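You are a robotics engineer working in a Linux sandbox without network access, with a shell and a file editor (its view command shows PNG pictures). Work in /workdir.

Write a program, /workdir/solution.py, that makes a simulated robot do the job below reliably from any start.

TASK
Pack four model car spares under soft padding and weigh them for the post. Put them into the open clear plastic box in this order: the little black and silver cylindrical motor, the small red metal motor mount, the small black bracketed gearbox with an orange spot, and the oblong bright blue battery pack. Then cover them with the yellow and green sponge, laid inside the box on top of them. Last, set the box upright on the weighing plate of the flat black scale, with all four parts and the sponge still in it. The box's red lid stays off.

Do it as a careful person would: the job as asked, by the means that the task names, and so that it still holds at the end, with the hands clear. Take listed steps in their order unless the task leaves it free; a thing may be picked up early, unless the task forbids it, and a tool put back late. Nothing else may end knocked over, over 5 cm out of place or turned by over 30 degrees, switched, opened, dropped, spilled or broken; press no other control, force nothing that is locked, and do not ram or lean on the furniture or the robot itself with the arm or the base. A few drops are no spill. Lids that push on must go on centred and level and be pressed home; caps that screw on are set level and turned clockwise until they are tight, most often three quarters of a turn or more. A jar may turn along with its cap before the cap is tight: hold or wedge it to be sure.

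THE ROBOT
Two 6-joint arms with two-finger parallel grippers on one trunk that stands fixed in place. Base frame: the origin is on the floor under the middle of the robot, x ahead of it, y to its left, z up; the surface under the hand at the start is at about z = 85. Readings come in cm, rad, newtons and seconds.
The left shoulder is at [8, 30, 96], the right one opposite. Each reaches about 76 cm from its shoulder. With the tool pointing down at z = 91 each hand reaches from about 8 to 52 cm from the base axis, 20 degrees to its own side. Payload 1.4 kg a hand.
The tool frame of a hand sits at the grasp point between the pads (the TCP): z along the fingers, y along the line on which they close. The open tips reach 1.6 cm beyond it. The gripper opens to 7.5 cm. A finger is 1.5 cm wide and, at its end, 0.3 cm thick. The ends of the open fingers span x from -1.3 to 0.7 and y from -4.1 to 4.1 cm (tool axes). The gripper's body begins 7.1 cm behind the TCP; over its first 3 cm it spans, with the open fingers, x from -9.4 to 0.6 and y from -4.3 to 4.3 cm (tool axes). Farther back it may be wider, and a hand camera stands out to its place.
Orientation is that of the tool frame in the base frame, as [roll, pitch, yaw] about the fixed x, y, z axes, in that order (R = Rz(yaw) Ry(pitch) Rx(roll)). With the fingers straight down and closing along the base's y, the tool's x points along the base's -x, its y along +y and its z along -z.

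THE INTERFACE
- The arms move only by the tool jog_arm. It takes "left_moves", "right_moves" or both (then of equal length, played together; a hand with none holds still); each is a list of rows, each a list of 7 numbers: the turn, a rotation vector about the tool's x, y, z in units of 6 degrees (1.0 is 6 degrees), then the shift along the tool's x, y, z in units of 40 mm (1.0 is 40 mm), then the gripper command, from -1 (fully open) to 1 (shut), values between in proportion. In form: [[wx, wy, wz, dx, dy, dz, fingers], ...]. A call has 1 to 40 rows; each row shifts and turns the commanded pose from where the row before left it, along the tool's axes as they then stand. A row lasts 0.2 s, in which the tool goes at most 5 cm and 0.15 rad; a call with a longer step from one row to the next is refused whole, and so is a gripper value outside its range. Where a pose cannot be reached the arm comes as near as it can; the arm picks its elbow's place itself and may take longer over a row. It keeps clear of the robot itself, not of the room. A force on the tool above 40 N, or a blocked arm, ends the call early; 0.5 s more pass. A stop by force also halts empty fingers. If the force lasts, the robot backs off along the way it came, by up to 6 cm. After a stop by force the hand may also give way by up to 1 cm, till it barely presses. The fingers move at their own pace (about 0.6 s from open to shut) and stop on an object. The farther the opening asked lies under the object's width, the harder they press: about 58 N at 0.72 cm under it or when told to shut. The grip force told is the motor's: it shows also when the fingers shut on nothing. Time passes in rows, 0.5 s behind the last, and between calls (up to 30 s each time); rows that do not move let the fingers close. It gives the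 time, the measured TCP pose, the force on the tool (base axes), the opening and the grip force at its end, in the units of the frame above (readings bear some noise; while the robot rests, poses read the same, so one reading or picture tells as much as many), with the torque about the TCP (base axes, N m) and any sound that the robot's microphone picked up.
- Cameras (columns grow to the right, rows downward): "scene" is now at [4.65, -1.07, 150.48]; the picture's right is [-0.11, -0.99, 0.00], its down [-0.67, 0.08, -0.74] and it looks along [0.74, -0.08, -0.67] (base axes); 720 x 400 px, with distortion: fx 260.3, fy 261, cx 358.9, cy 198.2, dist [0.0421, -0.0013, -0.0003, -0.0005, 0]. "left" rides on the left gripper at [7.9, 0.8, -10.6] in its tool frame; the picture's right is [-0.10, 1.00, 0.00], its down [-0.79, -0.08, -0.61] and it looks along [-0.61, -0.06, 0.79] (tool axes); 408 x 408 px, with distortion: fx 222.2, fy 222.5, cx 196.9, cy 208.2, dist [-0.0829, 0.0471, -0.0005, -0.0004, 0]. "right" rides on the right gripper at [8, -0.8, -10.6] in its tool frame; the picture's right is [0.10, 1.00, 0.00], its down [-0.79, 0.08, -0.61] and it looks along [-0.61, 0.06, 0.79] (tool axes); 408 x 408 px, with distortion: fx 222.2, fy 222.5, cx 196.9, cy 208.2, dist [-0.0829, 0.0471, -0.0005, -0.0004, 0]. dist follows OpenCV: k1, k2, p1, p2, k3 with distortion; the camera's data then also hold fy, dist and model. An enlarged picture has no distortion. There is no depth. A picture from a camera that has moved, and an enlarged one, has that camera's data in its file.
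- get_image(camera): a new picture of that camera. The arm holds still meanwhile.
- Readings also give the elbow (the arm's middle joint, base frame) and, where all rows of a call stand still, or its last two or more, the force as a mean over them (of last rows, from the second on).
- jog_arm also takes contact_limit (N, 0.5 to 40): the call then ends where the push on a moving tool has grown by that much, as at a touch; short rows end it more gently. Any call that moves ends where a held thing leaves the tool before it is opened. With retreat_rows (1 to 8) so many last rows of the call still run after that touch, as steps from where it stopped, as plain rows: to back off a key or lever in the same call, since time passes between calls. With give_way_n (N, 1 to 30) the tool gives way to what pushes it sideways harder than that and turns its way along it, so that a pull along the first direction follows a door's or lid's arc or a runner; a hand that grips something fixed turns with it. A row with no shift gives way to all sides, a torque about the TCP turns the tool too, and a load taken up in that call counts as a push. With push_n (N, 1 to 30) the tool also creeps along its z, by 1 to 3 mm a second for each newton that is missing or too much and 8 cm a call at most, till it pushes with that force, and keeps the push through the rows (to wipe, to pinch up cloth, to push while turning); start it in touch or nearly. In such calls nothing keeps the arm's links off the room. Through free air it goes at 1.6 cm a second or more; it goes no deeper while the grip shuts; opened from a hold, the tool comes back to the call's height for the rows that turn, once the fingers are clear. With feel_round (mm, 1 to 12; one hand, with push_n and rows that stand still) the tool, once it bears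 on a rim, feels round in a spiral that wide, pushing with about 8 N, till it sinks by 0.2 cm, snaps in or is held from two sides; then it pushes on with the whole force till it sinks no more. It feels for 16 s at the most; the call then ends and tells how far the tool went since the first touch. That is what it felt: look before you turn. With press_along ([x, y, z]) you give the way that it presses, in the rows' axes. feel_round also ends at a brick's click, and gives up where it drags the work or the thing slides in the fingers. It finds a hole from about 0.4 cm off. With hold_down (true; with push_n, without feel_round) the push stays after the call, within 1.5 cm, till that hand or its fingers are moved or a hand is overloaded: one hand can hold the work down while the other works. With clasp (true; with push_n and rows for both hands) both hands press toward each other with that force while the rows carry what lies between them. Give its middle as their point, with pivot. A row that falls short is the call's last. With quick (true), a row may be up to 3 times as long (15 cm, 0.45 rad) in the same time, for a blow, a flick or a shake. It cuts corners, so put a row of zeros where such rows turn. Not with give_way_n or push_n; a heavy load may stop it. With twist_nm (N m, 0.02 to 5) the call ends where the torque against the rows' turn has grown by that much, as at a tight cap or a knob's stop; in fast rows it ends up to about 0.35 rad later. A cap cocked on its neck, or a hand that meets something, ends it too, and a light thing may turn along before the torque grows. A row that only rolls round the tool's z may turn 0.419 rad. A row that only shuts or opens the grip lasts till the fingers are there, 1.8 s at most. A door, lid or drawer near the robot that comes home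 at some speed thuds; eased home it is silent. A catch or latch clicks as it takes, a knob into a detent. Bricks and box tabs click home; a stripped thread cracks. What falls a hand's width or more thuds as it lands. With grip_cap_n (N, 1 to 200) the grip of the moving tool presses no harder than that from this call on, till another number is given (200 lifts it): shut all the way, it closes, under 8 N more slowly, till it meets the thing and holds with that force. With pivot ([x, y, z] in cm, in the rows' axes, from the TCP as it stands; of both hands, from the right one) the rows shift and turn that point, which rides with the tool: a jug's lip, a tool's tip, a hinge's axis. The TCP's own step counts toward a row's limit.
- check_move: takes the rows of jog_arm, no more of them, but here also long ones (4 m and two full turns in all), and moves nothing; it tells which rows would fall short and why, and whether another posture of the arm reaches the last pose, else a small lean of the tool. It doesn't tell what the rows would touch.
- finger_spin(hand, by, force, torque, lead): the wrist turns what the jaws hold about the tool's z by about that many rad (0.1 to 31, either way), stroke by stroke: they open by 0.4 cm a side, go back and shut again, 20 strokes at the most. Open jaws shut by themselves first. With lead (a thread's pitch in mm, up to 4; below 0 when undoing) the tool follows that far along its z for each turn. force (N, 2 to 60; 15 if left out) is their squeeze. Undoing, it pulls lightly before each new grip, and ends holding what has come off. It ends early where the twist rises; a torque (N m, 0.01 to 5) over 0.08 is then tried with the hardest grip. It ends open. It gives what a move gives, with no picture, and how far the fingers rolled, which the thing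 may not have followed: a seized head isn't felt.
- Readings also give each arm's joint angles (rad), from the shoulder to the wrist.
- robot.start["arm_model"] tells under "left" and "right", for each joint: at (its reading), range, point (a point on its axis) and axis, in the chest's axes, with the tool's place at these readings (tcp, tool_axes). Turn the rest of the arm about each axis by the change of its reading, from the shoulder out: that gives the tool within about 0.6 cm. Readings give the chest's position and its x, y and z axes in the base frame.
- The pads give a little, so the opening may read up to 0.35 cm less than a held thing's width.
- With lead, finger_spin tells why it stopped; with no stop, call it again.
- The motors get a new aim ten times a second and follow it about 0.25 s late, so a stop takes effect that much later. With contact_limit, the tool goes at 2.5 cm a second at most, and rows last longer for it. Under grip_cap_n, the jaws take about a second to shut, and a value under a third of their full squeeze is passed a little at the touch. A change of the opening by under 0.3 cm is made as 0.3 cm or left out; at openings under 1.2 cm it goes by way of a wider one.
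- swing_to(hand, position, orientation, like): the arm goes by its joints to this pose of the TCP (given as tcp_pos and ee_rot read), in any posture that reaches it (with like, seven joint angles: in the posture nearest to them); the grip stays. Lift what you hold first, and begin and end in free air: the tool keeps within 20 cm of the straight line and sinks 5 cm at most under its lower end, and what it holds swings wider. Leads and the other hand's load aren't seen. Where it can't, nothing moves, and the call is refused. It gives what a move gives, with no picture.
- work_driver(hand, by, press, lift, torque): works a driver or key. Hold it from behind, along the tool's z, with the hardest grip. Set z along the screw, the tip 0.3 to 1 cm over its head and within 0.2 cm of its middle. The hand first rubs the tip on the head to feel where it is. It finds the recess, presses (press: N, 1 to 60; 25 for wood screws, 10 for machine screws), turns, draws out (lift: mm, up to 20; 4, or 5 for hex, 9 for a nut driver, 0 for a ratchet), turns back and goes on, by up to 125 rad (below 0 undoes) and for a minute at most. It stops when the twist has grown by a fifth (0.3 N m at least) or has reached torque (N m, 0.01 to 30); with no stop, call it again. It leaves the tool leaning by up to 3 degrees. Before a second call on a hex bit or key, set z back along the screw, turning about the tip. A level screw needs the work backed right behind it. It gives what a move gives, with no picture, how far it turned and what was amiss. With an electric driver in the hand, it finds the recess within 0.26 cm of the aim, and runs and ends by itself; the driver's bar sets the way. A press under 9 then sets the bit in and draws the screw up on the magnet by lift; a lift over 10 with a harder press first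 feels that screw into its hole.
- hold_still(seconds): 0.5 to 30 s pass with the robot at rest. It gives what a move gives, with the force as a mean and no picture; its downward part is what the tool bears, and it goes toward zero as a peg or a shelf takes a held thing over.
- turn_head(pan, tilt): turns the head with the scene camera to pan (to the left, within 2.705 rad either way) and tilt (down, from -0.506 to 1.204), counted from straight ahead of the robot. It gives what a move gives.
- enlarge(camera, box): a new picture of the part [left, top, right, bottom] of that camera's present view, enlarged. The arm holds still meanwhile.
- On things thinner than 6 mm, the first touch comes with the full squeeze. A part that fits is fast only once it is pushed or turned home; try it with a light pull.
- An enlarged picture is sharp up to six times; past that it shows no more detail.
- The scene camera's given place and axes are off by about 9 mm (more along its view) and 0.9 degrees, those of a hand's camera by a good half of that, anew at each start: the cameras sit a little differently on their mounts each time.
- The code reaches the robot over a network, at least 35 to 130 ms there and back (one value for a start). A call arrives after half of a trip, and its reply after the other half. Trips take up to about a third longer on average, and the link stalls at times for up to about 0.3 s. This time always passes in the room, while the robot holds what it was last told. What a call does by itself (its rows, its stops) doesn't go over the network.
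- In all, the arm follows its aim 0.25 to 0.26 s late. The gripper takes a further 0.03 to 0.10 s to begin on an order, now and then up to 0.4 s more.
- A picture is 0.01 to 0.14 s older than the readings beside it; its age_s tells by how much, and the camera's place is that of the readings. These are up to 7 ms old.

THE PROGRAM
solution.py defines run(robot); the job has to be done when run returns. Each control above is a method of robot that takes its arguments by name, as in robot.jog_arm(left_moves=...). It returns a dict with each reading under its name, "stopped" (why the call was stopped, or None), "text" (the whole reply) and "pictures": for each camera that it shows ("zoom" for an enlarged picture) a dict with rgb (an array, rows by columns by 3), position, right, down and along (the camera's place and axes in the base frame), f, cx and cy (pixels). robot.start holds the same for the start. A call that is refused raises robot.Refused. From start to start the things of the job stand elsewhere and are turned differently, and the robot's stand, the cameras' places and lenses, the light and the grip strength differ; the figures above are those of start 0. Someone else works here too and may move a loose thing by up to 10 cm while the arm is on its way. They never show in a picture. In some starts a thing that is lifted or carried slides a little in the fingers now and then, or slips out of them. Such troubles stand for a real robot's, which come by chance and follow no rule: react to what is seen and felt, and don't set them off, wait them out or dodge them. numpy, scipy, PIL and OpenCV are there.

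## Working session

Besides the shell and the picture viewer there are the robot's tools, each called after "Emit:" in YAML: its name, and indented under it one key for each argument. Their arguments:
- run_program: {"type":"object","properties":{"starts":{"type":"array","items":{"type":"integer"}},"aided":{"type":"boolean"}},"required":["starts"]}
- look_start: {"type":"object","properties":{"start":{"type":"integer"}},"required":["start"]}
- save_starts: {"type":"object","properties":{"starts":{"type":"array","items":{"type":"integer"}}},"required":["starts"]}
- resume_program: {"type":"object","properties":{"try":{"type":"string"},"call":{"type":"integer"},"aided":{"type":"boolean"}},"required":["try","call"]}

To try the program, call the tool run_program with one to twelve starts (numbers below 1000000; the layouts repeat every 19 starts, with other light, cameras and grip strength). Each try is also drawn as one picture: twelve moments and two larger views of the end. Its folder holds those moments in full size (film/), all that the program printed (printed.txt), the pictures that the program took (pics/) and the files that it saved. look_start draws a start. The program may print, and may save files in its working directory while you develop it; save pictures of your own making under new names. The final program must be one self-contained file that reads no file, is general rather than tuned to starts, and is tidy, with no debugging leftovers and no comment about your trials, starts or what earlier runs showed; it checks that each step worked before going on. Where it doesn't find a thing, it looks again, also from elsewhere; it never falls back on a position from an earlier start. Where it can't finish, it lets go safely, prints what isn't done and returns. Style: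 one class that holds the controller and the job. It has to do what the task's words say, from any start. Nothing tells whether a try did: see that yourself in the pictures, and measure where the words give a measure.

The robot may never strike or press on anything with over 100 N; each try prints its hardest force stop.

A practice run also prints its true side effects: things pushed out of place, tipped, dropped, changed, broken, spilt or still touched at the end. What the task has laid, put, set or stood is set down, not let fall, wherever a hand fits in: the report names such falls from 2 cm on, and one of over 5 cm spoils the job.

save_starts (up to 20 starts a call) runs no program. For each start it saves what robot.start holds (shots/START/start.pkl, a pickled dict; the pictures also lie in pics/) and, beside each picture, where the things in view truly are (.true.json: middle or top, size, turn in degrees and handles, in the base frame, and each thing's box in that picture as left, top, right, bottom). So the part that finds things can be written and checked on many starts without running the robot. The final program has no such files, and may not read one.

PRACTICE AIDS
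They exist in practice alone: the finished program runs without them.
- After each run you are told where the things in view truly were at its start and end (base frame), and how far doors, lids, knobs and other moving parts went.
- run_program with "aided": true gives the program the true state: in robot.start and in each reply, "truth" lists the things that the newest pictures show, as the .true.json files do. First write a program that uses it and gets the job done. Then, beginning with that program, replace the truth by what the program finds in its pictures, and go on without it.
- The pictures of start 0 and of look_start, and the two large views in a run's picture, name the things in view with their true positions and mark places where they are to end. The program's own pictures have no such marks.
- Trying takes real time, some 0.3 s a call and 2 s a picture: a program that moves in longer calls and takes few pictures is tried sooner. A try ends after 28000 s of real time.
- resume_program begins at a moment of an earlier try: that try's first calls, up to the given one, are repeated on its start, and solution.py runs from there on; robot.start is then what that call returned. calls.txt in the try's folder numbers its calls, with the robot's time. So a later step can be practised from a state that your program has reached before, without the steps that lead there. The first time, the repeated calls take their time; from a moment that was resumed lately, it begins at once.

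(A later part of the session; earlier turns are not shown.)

View /tmp/m0.png

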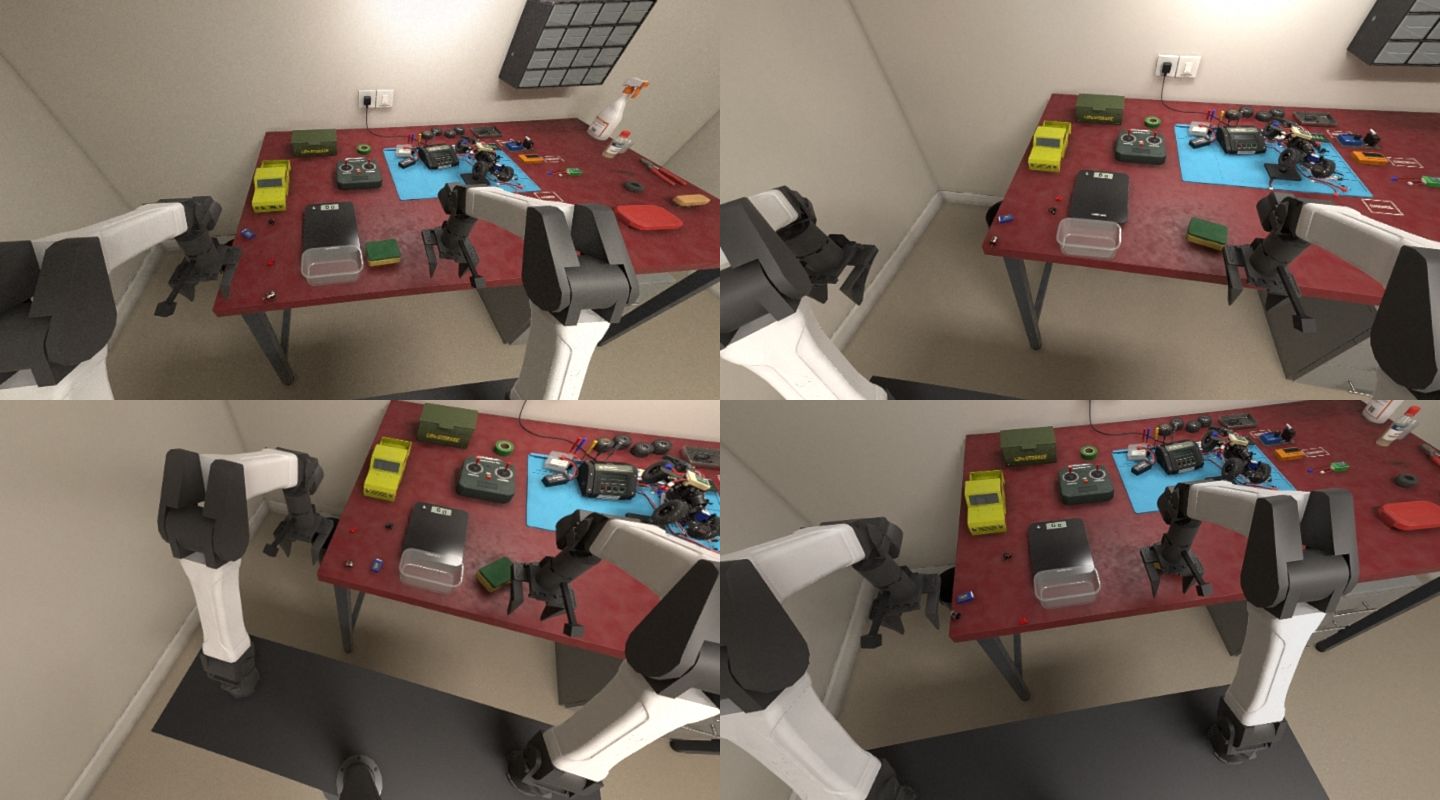

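View /tmp/m1.png

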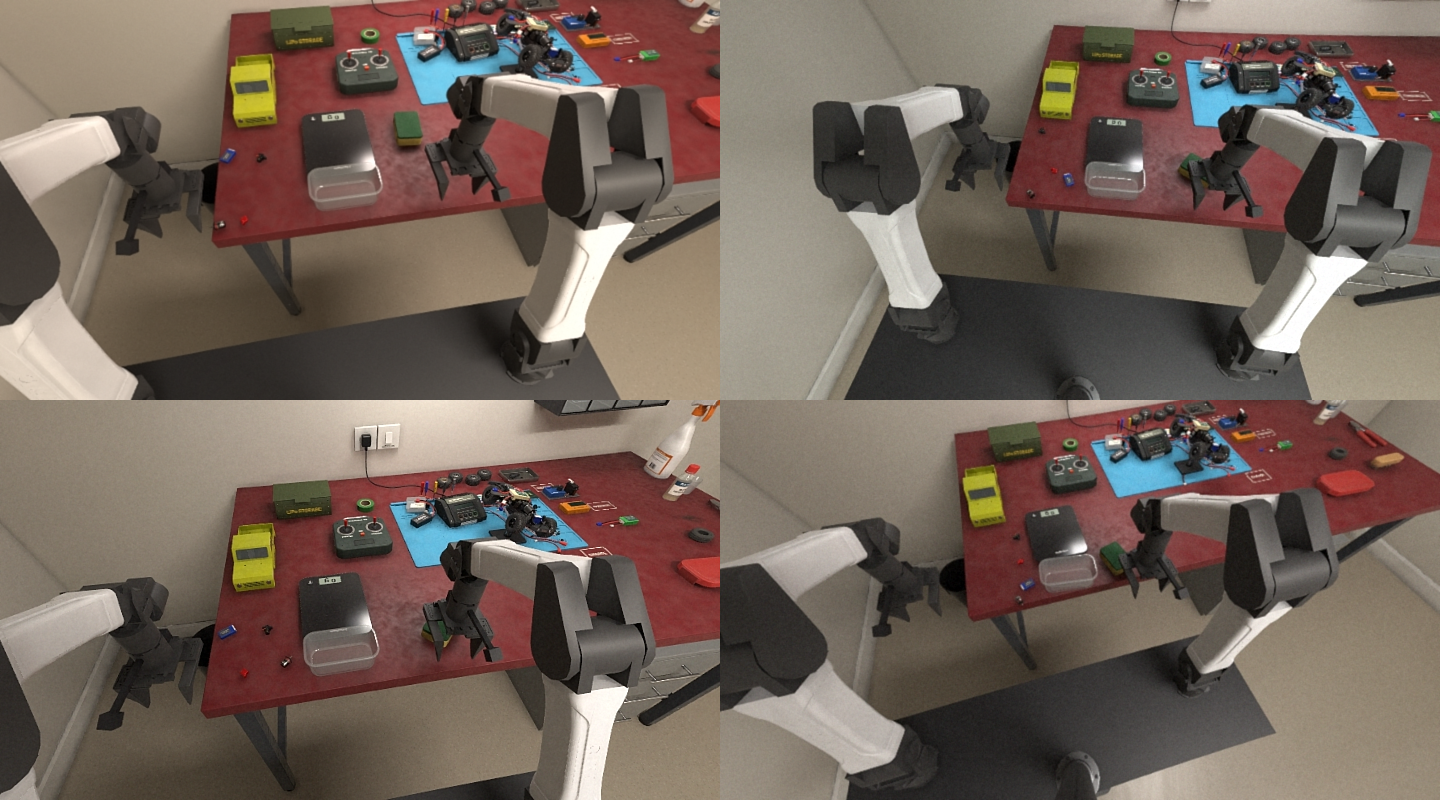

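View /tmp/m2.png

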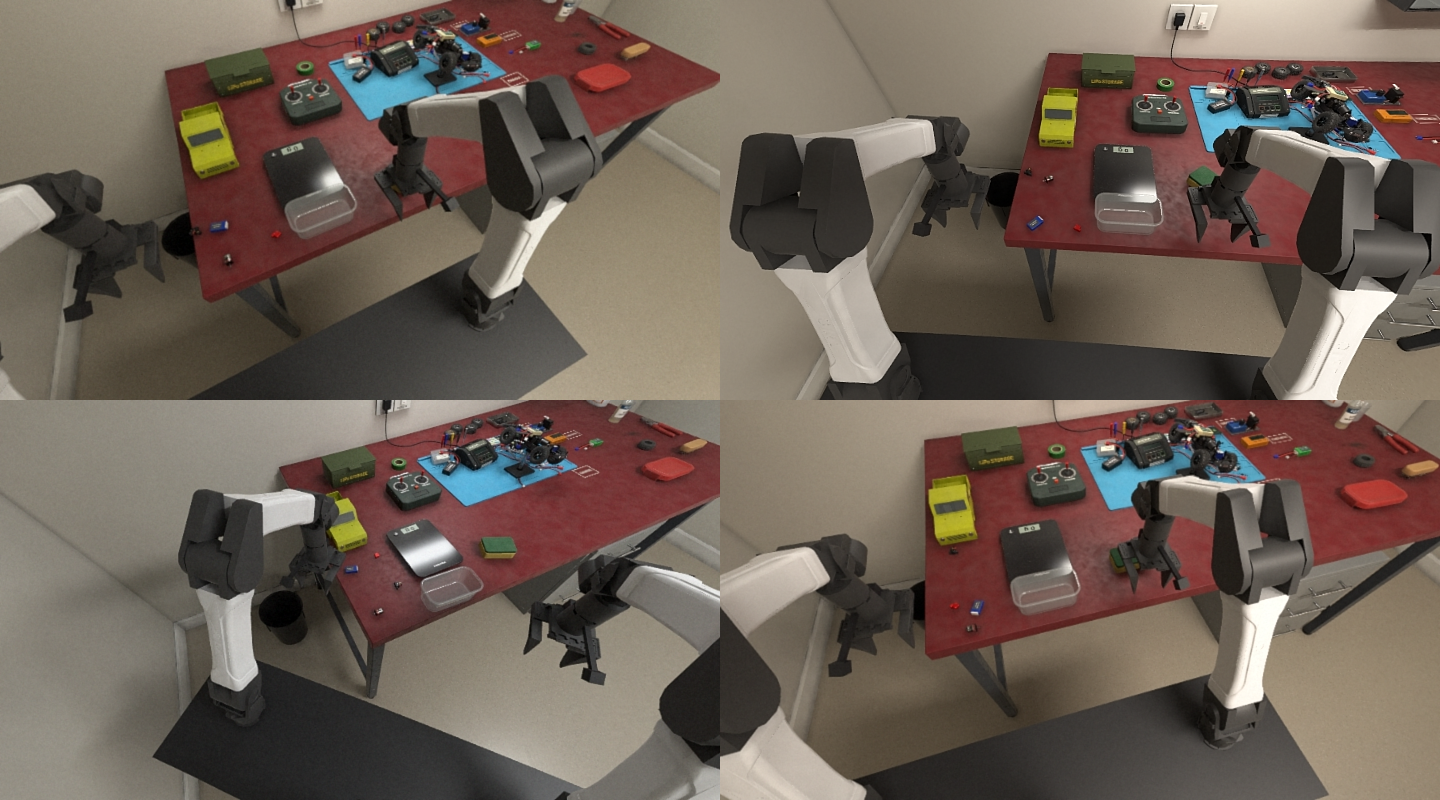

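View /tmp/m3.png

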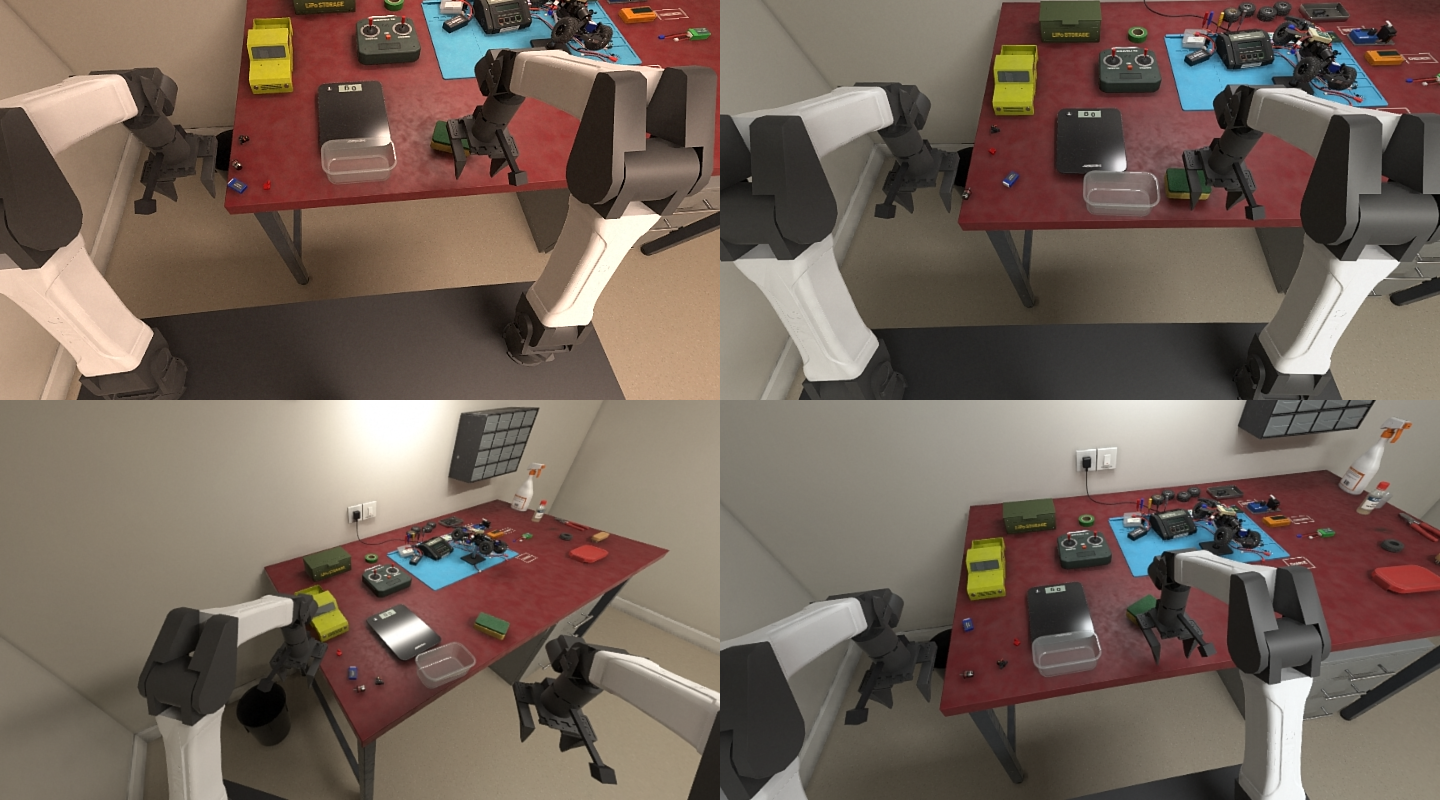

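```bash
mkdir -p /workdir/dev && cd /workdir/dev && cat > kin.py <<'EOF'
import numpy as np
from scipy.spatial.transform import Rotation as Rot
def rv(v): return Rot.from_rotvec(v).as_matrix()
class Arm:
    def __init__(s, model, chest=np.array([0,0,96.])):
        k=[0,1,3,4,5,6]
        s.at=np.array(model['at'])[k]; s.rng=np.array(model['range'])[k]
        s.pt=np.array(model['point'])[k]+chest; s.ax=np.array(model['axis'])[k]
        s.ax/=np.linalg.norm(s.ax,axis=1)[:,None]
        s.tcp=np.array(model['tcp'])+chest; s.R0=Rot.from_matrix(np.array(model['tool_axes']).T).as_matrix()
        s.K=[np.array([[0,-a[2],a[1]],[a[2],0,-a[0]],[-a[1],a[0],0]]) for a in s.ax]
    def fk(s,q,full=False):
        R=np.eye(3); t=np.zeros(3); P=[];A=[]
        for i in range(6):
            P.append(R@s.pt[i]+t); A.append(R@s.ax[i])
            d=q[i]-s.at[i]; K=s.K[i]
            Ri=np.eye(3)+np.sin(d)*K+(1-np.cos(d))*K@K
            t=R@(s.pt[i]-Ri@s.pt[i])+t; R=R@Ri
        p=R@s.tcp+t; R=R@s.R0
        return (p,R,np.array(P),np.array(A)) if full else (p,R)
    def ik(s,p,R,q=None,m=0.03,it=60):
        q=s.at.copy() if q is None else q.copy()
        for _ in range(it):
            pp,RR,P,A=s.fk(q,True)
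            e=np.r_[p-pp,20*Rot.from_matrix(R@RR.T).as_rotvec()]
            if np.linalg.norm(e)<0.02: return q
            J=np.vstack([np.cross(A,pp-P).T,20*A.T])
            dq=J.T@np.linalg.solve(J@J.T+0.5*np.eye(6),e)
            dq*=min(1,0.4/np.abs(dq).max())
            q=np.clip(q+dq,s.rng[:,0]+m,s.rng[:,1]-m)
        return None
def toolR(yaw,tilt):
    # yaw: heading of the direction away from the camera side; tilt: lean of the fingers toward that heading
    R0=np.diag([-1.,1,-1])
    return rv([0,0,yaw])@rv([0,-tilt,0])@R0
EOF
python3 -c "
import pickle, numpy as np
from kin import *
s=pickle.load(open('../shots/0/start.pkl','rb'))
s1=pickle.load(open('../shots/1/start.pkl','rb'))
a=Arm(s['arm_model']['left'])
q=np.array(s1['left_joint angles'])[[0,1,3,4,5,6]]
p,R=a.fk(q); print(p,s1['left_tcp_pos'],Rot.from_matrix(R).as_euler('xyz'),s1['left_ee_rot'])
print(s1['arm_model']['left']['tool_axes'], R.T.round(3))
print(toolR(0,0.5).round(2))
# reach along +x from the left shoulder
for z in (86.6,94):
  print('z',z,'rows: yaw rel radial; cols tilt')
  tilts=[-60,-45,-30,-15,0,10,20,30,40,50,60,70]
  print('    ',tilts)
  for yaw in range(0,181,15):
    row=[]
    for t in tilts:
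        R=toolR(np.radians(yaw),np.radians(t)); q=a.at.copy(); q[5]=np.clip(np.radians(yaw),-2,2); best=0
        for d in np.arange(25,80,1.0):
            qq=a.ik(np.array([8+d,30,z]),R,q,it=40)
            if qq is not None: q=qq; best=d
            elif best: break
        row.append(int(best))
    print(yaw,row)
"

```

```text
[28.02951193 57.60097943 89.00492887] [28.02, 57.67, 89.03] [ 3.1281205   0.00847195 -3.13867919] [3.126, 0.009, -3.138]
[[-1.0, -0.0036, -0.0088], [-0.0037, 0.9999, 0.0149], [0.0088, 0.015, -0.9999]] [[-1.    -0.003 -0.008]
 [-0.003  1.     0.013]
 [ 0.008  0.013 -1.   ]]
[[-0.88  0.    0.48]
 [ 0.    1.    0.  ]
 [-0.48  0.   -0.88]]
z 86.6 rows: yaw rel radial; cols tilt
     [-60, -45, -30, -15, 0, 10, 20, 30, 40, 50, 60, 70]
0 [0, 0, 27, 36, 44, 49, 53, 58, 62, 66, 69, 72]
15 [0, 0, 27, 36, 44, 49, 53, 57, 61, 65, 69, 71]
30 [0, 0, 29, 38, 45, 49, 53, 56, 60, 64, 67, 70]
45 [0, 0, 32, 39, 45, 49, 52, 55, 58, 61, 64, 66]
60 [0, 29, 36, 42, 46, 49, 51, 53, 55, 57, 59, 61]
75 [27, 36, 41, 45, 47, 49, 50, 51, 52, 52, 52, 52]
90 [40, 45, 47, 48, 49, 49, 48, 48, 47, 45, 0, 0]
105 [52, 53, 52, 51, 50, 48, 46, 44, 0, 0, 0, 0]
120 [56, 59, 57, 54, 51, 0, 0, 0, 0, 0, 0, 0]
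135 [29, 30, 27, 0, 0, 0, 0, 0, 0, 0, 0, 0]
150 [0, 0, 0, 0, 0, 0, 0, 0, 0, 0, 0, 0]
165 [0, 0, 0, 0, 0, 0, 0, 0, 0, 0, 0, 0]
180 [0, 0, 0, 0, 0, 0, 0, 0, 0, 0, 0, 0]
z 94 rows: yaw rel radial; cols tilt
     [-60, -45, -30, -15, 0, 10, 20, 30, 40, 50, 60, 70]
0 [0, 0, 0, 28, 40, 46, 50, 55, 60, 64, 68, 71]
15 [0, 0, 0, 29, 40, 46, 50, 55, 59, 63, 67, 71]
30 [0, 0, 0, 30, 40, 45, 50, 54, 58, 62, 65, 69]
45 [0, 0, 0, 33, 41, 45, 49, 52, 55, 59, 62, 65]
60 [0, 0, 28, 36, 42, 45, 48, 50, 52, 55, 57, 60]
75 [0, 26, 35, 39, 43, 44, 46, 47, 48, 49, 50, 50]
90 [30, 39, 42, 43, 44, 44, 43, 42, 40, 36, 0, 0]
105 [51, 50, 49, 47, 45, 43, 40, 35, 0, 0, 0, 0]
120 [56, 57, 54, 51, 46, 0, 0, 0, 0, 0, 0, 0]
135 [29, 30, 27, 0, 0, 0, 0, 0, 0, 0, 0, 0]
150 [0, 0, 0, 0, 0, 0, 0, 0, 0, 0, 0, 0]
165 [0, 0, 0, 0, 0, 0, 0, 0, 0, 0, 0, 0]
180 [0, 0, 0, 0, 0, 0, 0, 0, 0, 0, 0, 0]
```

```bash
cd /workdir && cat > solution.py <<'EOF'
import numpy as np, pickle
def run(robot):
    print({k:v for k,v in robot.start.items() if k in ('truth',)})
    r=robot.enlarge(camera='scene', box=[410,180,510,300])
    print({k:(v if k!='rgb' else v.shape) for k,v in r['pictures']['zoom'].items()}, r.keys())
    print(r['text'])
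    r=robot.enlarge(camera='scene', box=[150,200,260,320])
    r=robot.jog_arm(left_moves=[[0,0,0,0,0,-1,-1]]*4, right_moves=[[0,0,0,0,0,-1,-1]]*4)
    print(r['text'], r['pictures'].keys())
    print(r.get('truth'))
    r=robot.enlarge(camera='scene', box=[220,200,330,310])
    r=robot.enlarge(camera='scene', box=[290,190,410,300])
    print({k:(v if k!='rgb' else v.shape) for k,v in r['pictures']['zoom'].items()})
    print(r.get('truth'))
    r=robot.enlarge(camera='left', box=[100,140,300,340])
    print({k:(v if k!='rgb' else v.shape) for k,v in r['pictures']['zoom'].items()})
    r=robot.check_move(left_moves=[[0,0,0,-8,0,0,-1]])
    print(r)
    r=robot.turn_head(pan=0,tilt=0.95)
    print(r['text'], r['pictures'].keys())
    r=robot.hold_still(seconds=0.5)
    print(r['text'], r['pictures'].keys())
    r=robot.get_image(camera='left')
    print(r['text'], r['pictures'].keys(), r.keys())
EOF
```

```text
(no output)
```

Emit:
run_program:
  starts: [0]
  aided: true

```text
start 0: the program ran to its end; ended at 4 s after 10 calls; force stops 0; side effects: none; picture: runs/002_start0/film.png
truly, at the start (base frame, cm): brushless motor middle [39.8, 16.2, 85.8], turned 22.0 degrees; food box middle [45.0, 0.0, 88.0], turned -90.0 degrees; motor mount middle [50.1, 17.5, 85.5], turned -106.0 degrees; small bracketed gearbox middle [66.3, 19.0, 85.6], turned -36.0 degrees; small battery pack middle [61.4, 25.8, 85.5], turned -133.0 degrees; sponge middle [49.2, -14.7, 86.6]; scale pan top [59.2, 0.0, 86.8], turned 90.0 degrees; scale middle [61.0, 0.0, 85.9], turned 90.0 degrees; scale tare button middle [69.6, 5.5, 86.9], slid to -0.0 (shut 0.0, open 0.2); front right wheel middle [73.1, -53.0, 96.6], turned to -0.0 degrees (shut 0.0, open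 360.0)
truly, at the end (base frame, cm): brushless motor middle [39.8, 16.2, 85.8], turned 22.0 degrees; food box middle [45.0, 0.0, 88.0], turned -90.0 degrees; motor mount middle [50.1, 17.5, 85.5], turned -106.0 degrees; small bracketed gearbox middle [66.3, 19.0, 85.6], turned -36.0 degrees; small battery pack middle [61.4, 25.8, 85.5], turned -133.0 degrees; sponge middle [49.2, -14.7, 86.6]; scale pan top [59.2, 0.0, 86.8], turned 90.0 degrees; scale middle [61.0, 0.0, 85.9], turned 90.0 degrees; scale tare button middle [69.6, 5.5, 86.9], slid to -0.0 (shut 0.0, open 0.2)
truly, parts that move: scale tare button slides from 0 (shut) to 2 (open) mm: -0 at the start, -0 to -0 on the way, -0 at the end; front right wheel turns from 0 (shut) to 360 (open) degrees: -0 at the start, -0 to -0 on the way, -0 at the end
'centre': [61.4, 25.8, 85.5], 'size': [3.8, 2.3, 1.0], 'yaw': -133.0, 'tilt': 0, 'foot_top_z': [85.0, 86.0]}, {'name': 'sponge', 'centre': [49.2, -14.7, 86.6], 'corners': [[52.4, -19.0, 85.3], [52.0, -10.1, 87.9], [46.0, -10.4, 85.3], [46.4, -19.3, 85.3]], 'top_z': 88.2}, {'name': 'scale pan', 'top': [59.2, 0.0, 86.8], 'size': [14.6, 14.0], 'yaw': 90.0}, {'name': 'scale', 'centre': [61.0, 0.0, 85.9], 'size': [17.0, 22.0, 1.8], 'yaw': 90.0, 'tilt': 0, 'foot_top_z': [85.0, 86.8]}, {'name': 'front right wheel', 'centre': [73.1, -53.0, 96.6], 'moves': 'turns', 'axis': [0.0, -0.97, -0.26], 'pivot': [73.1, -53.0, 96.6], 'now': -0.0, 'shut_open': [0.0, 360.0]}, {'name': 'scale tare button', 'centre': [69.6, 5.5, 86.9], 'handles': [[69.6, 5.5, 87.1]], 'moves': 'slides', 'axis': [0.0, 0.0, -1.0], 'now': -0.0, 'shut_open': [0.0, 0.2]}], 'pictures': {}}
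time: 3.0
left_tcp_pos: [39.55, 29.9, 100.64]
left_ee_rot: [3.133, -0.008, 3.134]
left_wrist_force: [0.7, -0.1, -0.8]
left_torque: [-0.01, -0.05, 0.0]
left_grip_width: 7.49
left_gripper_force: 0.1
left_joint angles: [0.007, 0.447, 0.0, 1.173, 1.531, 1.58, 0.0]
left_elbow: [19.41, 29.89, 119.8]
right_tcp_pos: [39.58, -30.23, 100.24]
right_ee_rot: [3.134, -0.021, 3.141]
right_wrist_force: [-0.4, 0.9, -1.6]
right_torque: [0.02, -0.04, -0.03]
right_grip_width: 7.49
right_gripper_force: 0.1
right_joint angles: [-0.009, 0.457, 0.0, 1.175, 1.531, 1.564, -0.009]
right_elbow: [19.69, -30.11, 119.71]
chest position: [-0.0, 0.0, 96.01]
chest axes: [[1.0, 0.0, 0.0], [0.0, 1.0, 0.0], [0.0, 0.0, 1.0]]
head pan, tilt: [0.0, 0.948] dict_keys([])
time: 4.1
left_tcp_pos: [39.55, 29.9, 100.65]
left_ee_rot: [3.133, -0.008, 3.134]
left_wrist_force: [0.0, -0.3, -2.1]
left_mean force: [0.13, -0.18, -0.77]
left_torque: [0.05, -0.02, -0.02]
left_grip_width: 7.49
left_gripper_force: 0.1
left_joint angles: [0.007, 0.447, 0.0, 1.173, 1.531, 1.58, 0.0]
left_elbow: [19.41, 29.89, 119.8]
right_tcp_pos: [39.58, -30.23, 100.25]
right_ee_rot: [3.134, -0.021, 3.141]
right_wrist_force: [-0.2, 0.7, -2.1]
right_mean force: [-0.41, 0.65, -1.3]
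right_torque: [-0.01, -0.04, -0.02]
right_grip_width: 7.49
right_gripper_force: 0.1
right_joint angles: [-0.009, 0.457, 0.0, 1.175, 1.531, 1.564, -0.009]
right_elbow: [19.69, -30.11, 119.71]
chest position: [-0.0, 0.0, 96.01]
chest axes: [[1.0, 0.0, 0.0], [0.0, 1.0, 0.0], [0.0, 0.0, 1.0]]
head pan, tilt: [0.0, 0.948] dict_keys([])
taken dict_keys(['left']) dict_keys(['stopped', 'text', 'taken', 'truth', 'pictures'])
```

```bash
cd /workdir/runs/002_start0; ls -R . | head -50; cat calls.txt; head -c 3500 printed.txt | cut -c1-700; grep -n "check\|reach\|short" printed.txt | cut -c1-600; python3 -c "
import cv2,glob
for f in sorted(glob.glob('pics/*.png')): print(f, cv2.imread(f).shape)"
```

```text
.:
calls.txt
film
film.png
pics
printed.txt
solution.py

./film:
00_0s.png
01_0s.png
02_0s.png
03_0s.png
04_0s.png
05_0s.png
06_4s.png
07_4s.png
08_4s.png
09_4s.png
10_4s.png
11_4s.png

./pics:
000_left.json
000_left.png
000_right.json
000_right.png
000_scene.json
000_scene.png
001_zoom.json
001_zoom.png
002_zoom.json
002_zoom.png
004_zoom.json
004_zoom.png
005_zoom.json
005_zoom.png
006_zoom.json
006_zoom.png
010_left.json
010_left.png
1 0.1 s enlarge
2 0.1 s enlarge
3 1.5 s jog_arm
4 1.6 s enlarge
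5 1.7 s enlarge
6 1.8 s enlarge
7 1.8 s check_move
8 3.0 s turn_head
9 4.1 s hold_still
10 4.2 s get_image
{'truth': [{'name': 'brushless motor', 'centre': [39.8, 16.2, 85.8], 'size': [1.6, 2.1, 1.5], 'yaw': 22.0, 'tilt': 1, 'foot_top_z': [85.0, 86.5]}, {'name': 'food box', 'centre': [45.0, 0.0, 88.0], 'size': [16.2, 9.0, 6.1], 'yaw': -90.0, 'tilt': 0, 'foot_top_z': [85.0, 91.1]}, {'name': 'motor mount', 'centre': [50.1, 17.5, 85.5], 'size': [1.4, 1.9, 1.0], 'yaw': -106.0, 'tilt': 0, 'foot_top_z': [85.0, 86.0]}, {'name': 'small bracketed gearbox', 'centre': [66.3, 19.0, 85.6], 'size': [2.3, 2.4, 1.2], 'yaw': -36.0, 'tilt': 0, 'foot_top_z': [85.0, 86.2]}, {'name': 'small battery pack', 'centre': [61.4, 25.8, 85.5], 'size': [3.8, 2.3, 1.0], 'yaw': -133.0, 'tilt': 0, 'foot_top_z': [85.0, 86.0]}, {'n
{'position': array([  4.65,  -1.07, 150.48]), 'right': array([-0.1142, -0.9935,  0.    ]), 'down': array([-0.6652,  0.0764, -0.7427]), 'along': array([ 0.7379, -0.0848, -0.6696]), 'f': 872.8, 'cx': 24.8, 'cy': 60.6, 'age_s': 0.044, 'rgb': (399, 720, 3)} dict_keys(['stopped', 'text', '3.35 times; it has an f, cx and cy of its own', 'truth', 'pictures'])
3.35 times; it has an f, cx and cy of its own
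time: 1.5
left_tcp_pos: [39.54, 29.9, 100.64]
left_ee_rot: [3.133, -0.008, 3.134]
left_wrist_force: [-0.3, -0.4, -0.5]
left_torque: [0.02, -0.06, 0.06]
left_grip_width: 7.49
left_gripper_force: 0.0
left_joint angles: [0.007, 0.447, 0.0, 1.173, 1.531, 1.58, 0.0]
left_elbow: [19.41, 29.89, 119.8]
left hand out of reach, approached as far as the arm can: row 4 (row 4: joint 4 at its end (1 is at the shoulder); short by 3.8 cm and 0.0 rad)
right_tcp_pos: [39.57, -30.22, 100.24]
right_ee_rot: [3.134, -0.021, 3.141]
right_wrist_force: [-1.7, -0.7, -1.4]
right_torque: [0.03, -0.03, -0.04]
right_grip_width: 7.49
right_gripper_force: 0.0
right_joint angles: [-0.009, 0.457, 0.0, 1.175, 1.531, 1.564, -0.009]
right_elbow: [19.69, -30.11, 119.71]
right hand out of reach, approached as far as the arm can: row 4 (row 4: joint 4 at its end (1 is at the shoulder); short by 4.1 cm and 0.0 rad)
left joints allow a turn about the tool's z of: [2.094, -2.094]
right joints allow a turn about the tool's z of: [2.094, -2.094]
chest position: [-0.0, 0.0, 96.01]
chest axes: [[1.0, 0.0, 0.0], [0.0, 1.0, 0.0], [0.0, 0.0, 1.0]]
head pan, tilt: [-0.115, 0.733] dict_keys([])
[{'name': 'brushless motor', 'centre': [39.8, 16.2, 85.8], 'size': [1.6, 2.1, 1.5], 'yaw': 22.0, 'tilt': 1, 'foot_top_z': [85.0, 86.5]}, {'name': 'food box', 'centre': [45.0, 0.0, 88.0], 'size': [16.2, 9.0, 6.1], 'yaw': -90.0, 'tilt': 0, 'foot_top_z': [85.0, 91.1]}, {'name': 'motor mount', 'centre': [50.1, 17.5, 85.5], 'size': [1.4, 1.9, 1.0], 'yaw': -106.0, 'tilt': 0, 'foot_top_z': [85.0, 86.0]}, {'name': 'small bracketed gearbox', 'centre': [66.3, 19.0, 85.6], 'size': [2.3, 2.4, 1.2], 'yaw': -36.0, 'til
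13:left hand out of reach, approached as far as the arm can: row 4 (row 4: joint 4 at its end (1 is at the shoulder); short by 3.8 cm and 0.0 rad)
22:right hand out of reach, approached as far as the arm can: row 4 (row 4: joint 4 at its end (1 is at the shoulder); short by 4.1 cm and 0.0 rad)
32:{'stopped': None, 'text': 'left hand would fall short: row 1 (row 1: joint 4 at its end (1 is at the shoulder); short by 31.5 cm and 0.0 rad; no clear posture reaches the last pose from here)', 'left hand would fall short': 'row 1 (row 1: joint 4 at its end (1 is at the shoulder); short by 31.5 cm and 0.0 rad; no clear posture reaches the last pose from here)', 'truth': [{'name': 'brushless motor', 'centre': [39.8, 16.2, 85.8], 'size': [1.6, 2.1, 1.5], 'yaw': 22.0, 'tilt': 1, 'foot_top_z': [85.0, 86.5]}, {'name': 'food box', 'centre': [45.0, 0.0, 88.0], 'size': [16.2, 9.0, 6.1], 'yaw': -90.
pics/000_left.png (408, 408, 3)
pics/000_right.png (408, 408, 3)
pics/000_scene.png (400, 720, 3)
pics/001_zoom.png (399, 720, 3)
pics/002_zoom.png (399, 720, 3)
pics/004_zoom.png (399, 720, 3)
pics/005_zoom.png (399, 720, 3)
pics/006_zoom.png (408, 408, 3)
pics/010_left.png (408, 408, 3)
```

```bash
cd /workdir/runs/002_start0/pics; python3 -c "
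import cv2,numpy as np
I=[cv2.imread(f'{n}_zoom.png') for n in ('001','002','004','005')]
cv2.imwrite('/tmp/a.png',np.vstack([np.hstack(I[:2]),np.hstack(I[2:])]))
I=[cv2.imread(n) for n in ('006_zoom.png','010_left.png','000_right.png')]
cv2.imwrite('/tmp/b.png',np.hstack(I))
"; cat 006_zoom.json
```

```text
{"position": [31.71, 30.61, 111.31], "right": [0.1065, 0.9943, 0.0096], "down": [0.7912, -0.0906, 0.6048], "along": [0.6022, -0.0568, -0.7963], "f": 438.2, "cx": 197.3, "cy": 138.1, "age_s": 0.025}
```

View /tmp/a.png

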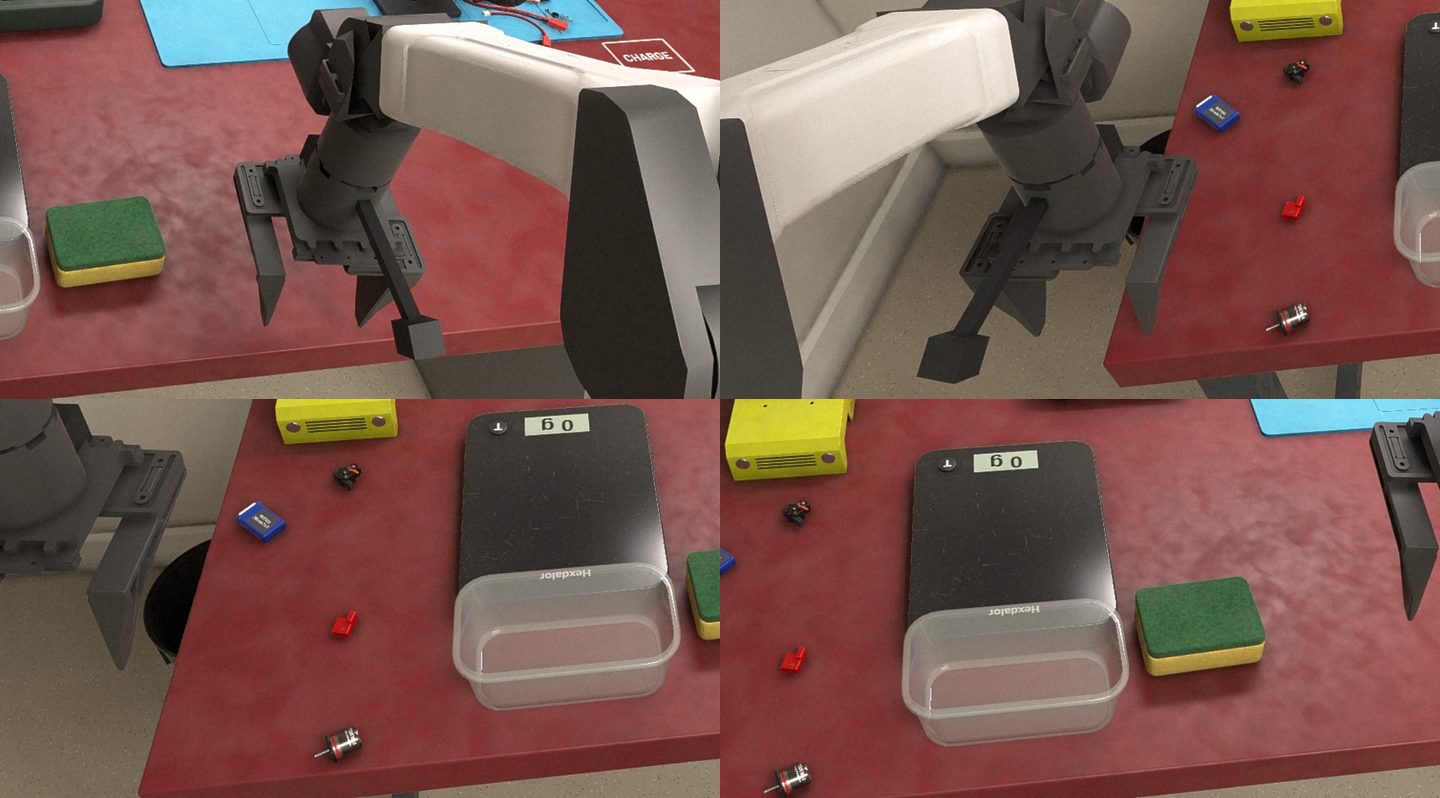

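View /tmp/b.png

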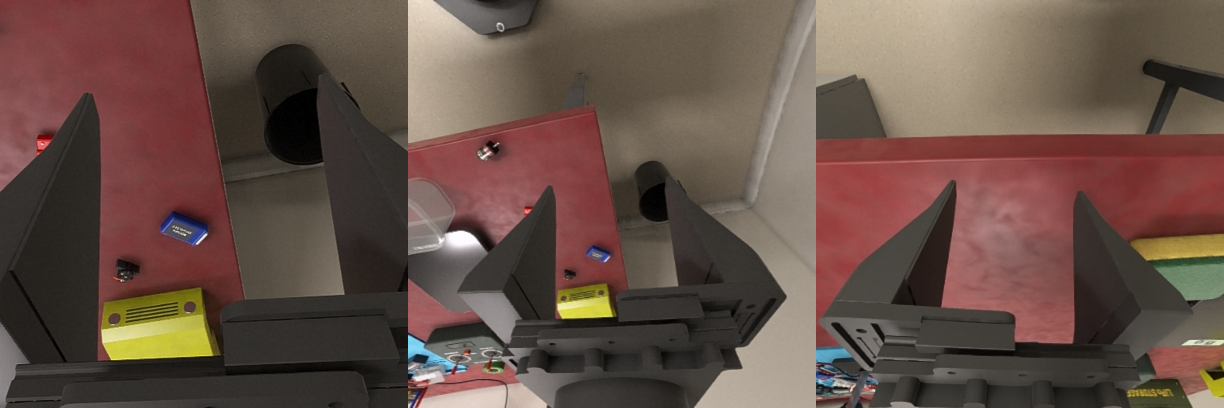

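```bash
cd /workdir/dev && cat > base_exp.py <<'EOF'
import pickle
class Bot:
    def __init__(s, robot):
        s.robot=robot; s.r=dict(robot.start); s.log=[]
        s.arm={h:Arm(robot.start['arm_model'][h],np.array(robot.start['chest position'])) for h in ('left','right')}
        s.grip={'left':-1,'right':-1}
    def pose(s,h): return np.array(s.r[h+'_tcp_pos']), Rot.from_euler('xyz',s.r[h+'_ee_rot']).as_matrix()
    def q(s,h): return np.array(s.r[h+'_joint angles'])[[0,1,3,4,5,6]]
    def upd(s,r):
        s.r.update(r); return r
    def play(s,h,poses,**kw):
        p,R=s.pose(h); rows=[]
        for p2,R2 in poses:
            rows.append([*(Rot.from_matrix(R.T@R2).as_rotvec()/np.radians(6)),*(R.T@(p2-p)/4),s.grip[h]]); p,R=p2,R2
        rows=[[float(x) for x in r] for r in rows]
        for i in range(0,len(rows),40):
            r=s.upd(s.robot.jog_arm(**{h+'_moves':rows[i:i+40]},**kw))
            if r['stopped'] or 'out of reach' in r['text']: print('STOP',r['stopped'],[l for l in r['text'].split('\n') if 'reach' in l]); break
        return r
    def line(s,h,p,R=None,step=2.5,**kw):
        p0,R0=s.pose(h); R=R0 if R is None else R; p=np.array(p,float)
        w=Rot.from_matrix(R0.T@R).as_rotvec()
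        n=int(max(np.linalg.norm(p-p0)/step,np.linalg.norm(w)/0.1))+1
        return s.play(h,[(p0+(p-p0)*t,R0@rv(w*t)) for t in np.arange(1,n+1)/n],**kw)
    def joint(s,h,p,R):
        a=s.arm[h]; q0=s.q(h); q1=a.ik(np.array(p,float),R,q0)
        if q1 is None: q1=a.ik(np.array(p,float),R)
        if q1 is None: print('no ik',p); return None
        P=[a.fk(q0+(q1-q0)*t) for t in np.linspace(0,1,21)]
        dp=max(np.linalg.norm(P[i+1][0]-P[i][0]) for i in range(20))*20
        dr=max(Rot.from_matrix(P[i][1].T@P[i+1][1]).magnitude() for i in range(20))*20
        n=int(max(dp/3.5,dr/0.11))+1
        return s.play(h,[a.fk(q0+(q1-q0)*t) for t in np.arange(1,n+1)/n])
    def snap(s,cam,box=None,tag=''):
        r=s.robot.get_image(camera=cam) if box is None else s.robot.enlarge(camera=cam,box=[int(b) for b in box])
        pic=r['pictures'][cam if box is None else 'zoom']
        s.log.append(dict(cam=cam,box=box,tag=tag,pic=pic,r={k:v for k,v in s.r.items() if k not in('pictures','text','arm_model')},truth=r.get('truth')))
        return pic
    def zoom_at(s,P,half,tag=''):
        c=s.head; d=np.array(P)-c['position']; x=d@c['right']/(d@c['along']); y=d@c['down']/(d@c['along'])
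        u=c['f']*x+c['cx']; v=c['f']*y+c['cy']
        return s.snap('scene',[max(0,u-half*1.8),max(0,v-half),min(720,u+half*1.8),min(400,v+half)],tag)
    def look(s,pan,tilt):
        s.upd(s.robot.turn_head(pan=pan,tilt=tilt)); s.head=s.snap('scene')
    def save(s): pickle.dump(s.log,open('log.pkl','wb'))
EOF
cat > e1.py <<'EOF'
def run(robot):
    b=Bot(robot); rad=np.radians
    for h,sg in (('left',1),('right',-1)):
        p,R=b.pose(h); b.line(h,p+[0,0,8])
        b.joint(h,[28,sg*58,100],toolR(sg*rad(55),rad(10)))
    b.look(0,0.9)
    for P in ([48,14,85],[62,14,85],[48,-14,85],[62,-14,85]): b.zoom_at(P,45,'map')
    b.zoom_at([55,0,85],85,'wide')
    def rep(p,R):
        pp,RR=b.pose('left'); print(np.round(p,1),'err',(pp-p).round(2),np.degrees(Rot.from_matrix(RR@R.T).as_rotvec()).round(1),b.r['left_wrist_force'])
    for p,yaw,tilt in (([45,17,97],-20,10),([45,17,92],-20,10),([45,17,89],-20,10),([45,13,89],-20,10),([45,17,89],-20,10),([41,17,89],-20,10),([45,17,89],-20,10),([45,17,93],-20,10),([45,17,93],40,0),([45,17,93],-80,0),([55,17,93],-15,25),([62,17,93],-15,35),([62,17,89],-15,35),([62,17,97],-15,35),([50,17,101],-15,25)):
        R=toolR(rad(yaw),rad(tilt)); p=np.array(p,float)
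        if b.joint('left',p,R) is None: continue
        rep(p,R); b.snap('left',tag='hover')
    b.snap('left',[100,140,310,350],'fingers')
    # gripper shape, seen from the head
    for g in (-1,1):
        b.grip['left']=g
        for p,R in (([45,0,103],toolR(rad(-40),rad(45))),([52,5,108],toolR(rad(-30),rad(80))),([40,0,100],toolR(rad(-110),rad(0))),([40,0,100],toolR(rad(-90),rad(30))),([40,0,110],toolR(rad(-90),rad(85))),([30,0,100],toolR(rad(-40),rad(0)))):
            if b.joint('left',p,R) is None: continue
            pp,RR=b.pose('left'); b.zoom_at(pp-RR[:,2]*5-RR[:,0]*2,50,'shape')
        b.snap('left',tag='jaws')
    b.save()
EOF
cat kin.py base_exp.py e1.py > ../solution.py
```

```text
(no output)
```

Emit:
run_program:
  starts: [0]

```text
start 0: the program ran to its end; ended at 57 s after 60 calls; force stops 0; side effects: none; picture: runs/003_start0/film.png
truly, at the start (base frame, cm): brushless motor middle [39.8, 16.2, 85.8], turned 22.0 degrees; food box middle [45.0, 0.0, 88.0], turned -90.0 degrees; motor mount middle [50.1, 17.5, 85.5], turned -106.0 degrees; small bracketed gearbox middle [66.3, 19.0, 85.6], turned -36.0 degrees; small battery pack middle [61.4, 25.8, 85.5], turned -133.0 degrees; sponge middle [49.2, -14.7, 86.6]; scale pan top [59.2, 0.0, 86.8], turned 90.0 degrees; scale middle [61.0, 0.0, 85.9], turned 90.0 degrees; scale tare button middle [69.6, 5.5, 86.9], slid to -0.0 (shut 0.0, open 0.2); front right wheel middle [73.1, -53.0, 96.6], turned to -0.0 degrees (shut 0.0, open 360.0)
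truly, at the end (base frame, cm): brushless motor middle [39.8, 16.2, 85.8], turned 22.0 degrees; food box middle [44.9, -0.9, 88.0], turned -91.0 degrees; motor mount middle [50.1, 17.5, 85.5], turned -106.0 degrees; small bracketed gearbox middle [66.3, 19.0, 85.6], turned -36.0 degrees; sponge middle [49.2, -14.7, 86.6]; scale pan top [59.2, 0.0, 86.8], turned 90.0 degrees; scale middle [61.0, 0.0, 85.9], turned 90.0 degrees
truly, parts that move: scale tare button slides from 0 (shut) to 2 (open) mm: -0 at the start, -0 to -0 on the way, -0 at the end; front right wheel turns from 0 (shut) to 360 (open) degrees: -0 at the start, -0 to -0 on the way, -0 at the end; throttle stick turns from 0 (shut) to 25 (open) degrees: 0 at the start, 0 to 0 on the way, 0 at the end; radio power switch slides from 0 (shut) to 10 (open) mm: 0 at the start, 0 to 0 on the way, 0 at the end; steering stick turns from 0 (shut) to 25 (open) degrees: -0 at the start, -0 to -0 on the way, -0 at the end
[45. 17. 97.] err [0.19 0.13 0.31] [ 0.3 -1.   0.2] [-8.9, 3.3, -4.1]
[45. 17. 92.] err [ 0.17 -0.01  0.31] [ 0.2 -0.6 -0. ] [4.6, -0.8, 2.3]
[45. 17. 89.] err [-0.04  0.1   0.1 ] [ 0.4 -0.2  0. ] [1.1, -0.6, 1.7]
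[45. 13. 89.] err [-0.18 -0.07 -0.17] [-0.3  0.6 -0.3] [-7.4, 4.0, -1.9]
[45. 17. 89.] err [-0.26 -0.35 -0.65] [0.3 0.8 0.2] [8.3, -4.0, 0.9]
[41. 17. 89.] err [ 0.19  0.2  -0.13] [-0.1  0.1  0.1] [8.2, -2.6, 0.3]
[45. 17. 89.] err [-0.3  -0.06  0.76] [-0.2 -0.8  0.2] [-9.4, 2.9, -1.7]
[45. 17. 93.] err [ 0.39 -0.02  0.1 ] [-0.  -0.4 -0.2] [-7.5, 2.8, -2.5]
[45. 17. 93.] err [-0.24  0.15 -0.12] [-0.1  0.1 -0.3] [-4.6, 1.3, -1.6]
[45. 17. 93.] err [ 0.05  0.14 -0.13] [0.  0.4 0.9] [-2.3, 1.2, -0.2]
[55. 17. 93.] err [-0.2  -0.18  0.16] [ 0.1 -0.  -1.3] [-0.1, -1.0, 0.2]
[62. 17. 93.] err [-0.01  0.01  0.31] [ 0.1 -0.1  0.8] [-13.3, 2.3, -3.0]
[62. 17. 89.] err [0.22 0.16 0.1 ] [ 0.  -0.5  0.2] [4.7, -1.1, 1.5]
[62. 17. 97.] err [-0.05  0.23 -0.13] [ 0.1 -0.6 -0.1] [1.9, -1.7, 1.3]
[ 50.  17. 101.] err [ 0.5   0.01 -0.64] [-0.2  1.5 -0.5] [7.3, -1.4, 3.2]
no ik [40, 0, 100]
no ik [30, 0, 100]
no ik [40, 0, 100]
no ik [30, 0, 100]
```

```bash
cd /workdir/dev && cat > viz.py <<'EOF'
import cv2,numpy as np,pickle
def mont(ims,cols,fn,scale=1.0,labels=None):
    ims=[cv2.resize(i,None,fx=scale,fy=scale,interpolation=cv2.INTER_AREA if scale<1 else cv2.INTER_CUBIC) for i in ims]
    ims=[np.dstack([i]*3) if i.ndim==2 else i for i in ims]
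    H=max(i.shape[0] for i in ims); W=max(i.shape[1] for i in ims)
    rows=(len(ims)+cols-1)//cols; out=np.zeros((rows*H,cols*W,3),np.uint8)
    for k,i in enumerate(ims):
        y,x=k//cols*H,k%cols*W
        out[y:y+i.shape[0],x:x+i.shape[1]]=i[:,:,::-1]
        cv2.putText(out,str(k if labels is None else labels[k]),(x+3,y+14),0,0.5,(0,255,255),1)
    cv2.imwrite(fn,out)
def proj(c,P):
    d=np.atleast_2d(P)-c['position']; z=d@c['along']; x=d@c['right']/z; y=d@c['down']/z
    if 'dist' in c:
        k1,k2,p1,p2,k3=c['dist']; r2=x*x+y*y; g=1+k1*r2+k2*r2*r2+k3*r2**3
        x,y=x*g+2*p1*x*y+p2*(r2+2*x*x),y*g+p1*(r2+2*y*y)+2*p2*x*y
    return np.c_[c['f']*x+c['cx'],c.get('fy',c['f'])*y+c['cy']]
EOF
python3 -c "
from viz import *
from kin import *
L=pickle.load(open('../runs/003_start0/log.pkl','rb'))
mont([l['pic']['rgb'] for l in L if l['tag'] in('hover','fingers')],4,'/tmp/a.png',0.9)
ims=[]
for l in L:
    if l['tag']=='shape':
        im=np.ascontiguousarray((255*(l['pic']['rgb']/255.)**0.6).astype(np.uint8)); p=np.array(l['r']['left_tcp_pos']); R=Rot.from_euler('xyz',l['r']['left_ee_rot']).as_matrix()
        o=proj(l['pic'],p)[0]
        for k,c in enumerate([(255,0,0),(0,255,0),(0,0,255)]):
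            cv2.line(im,tuple(o.astype(int)),tuple(proj(l['pic'],p+R[:,k]*3.75)[0].astype(int)),c,1)
        ims.append(im)
mont(ims,2,'/tmp/b.png',0.9)
"
```

```text
(no output)
```

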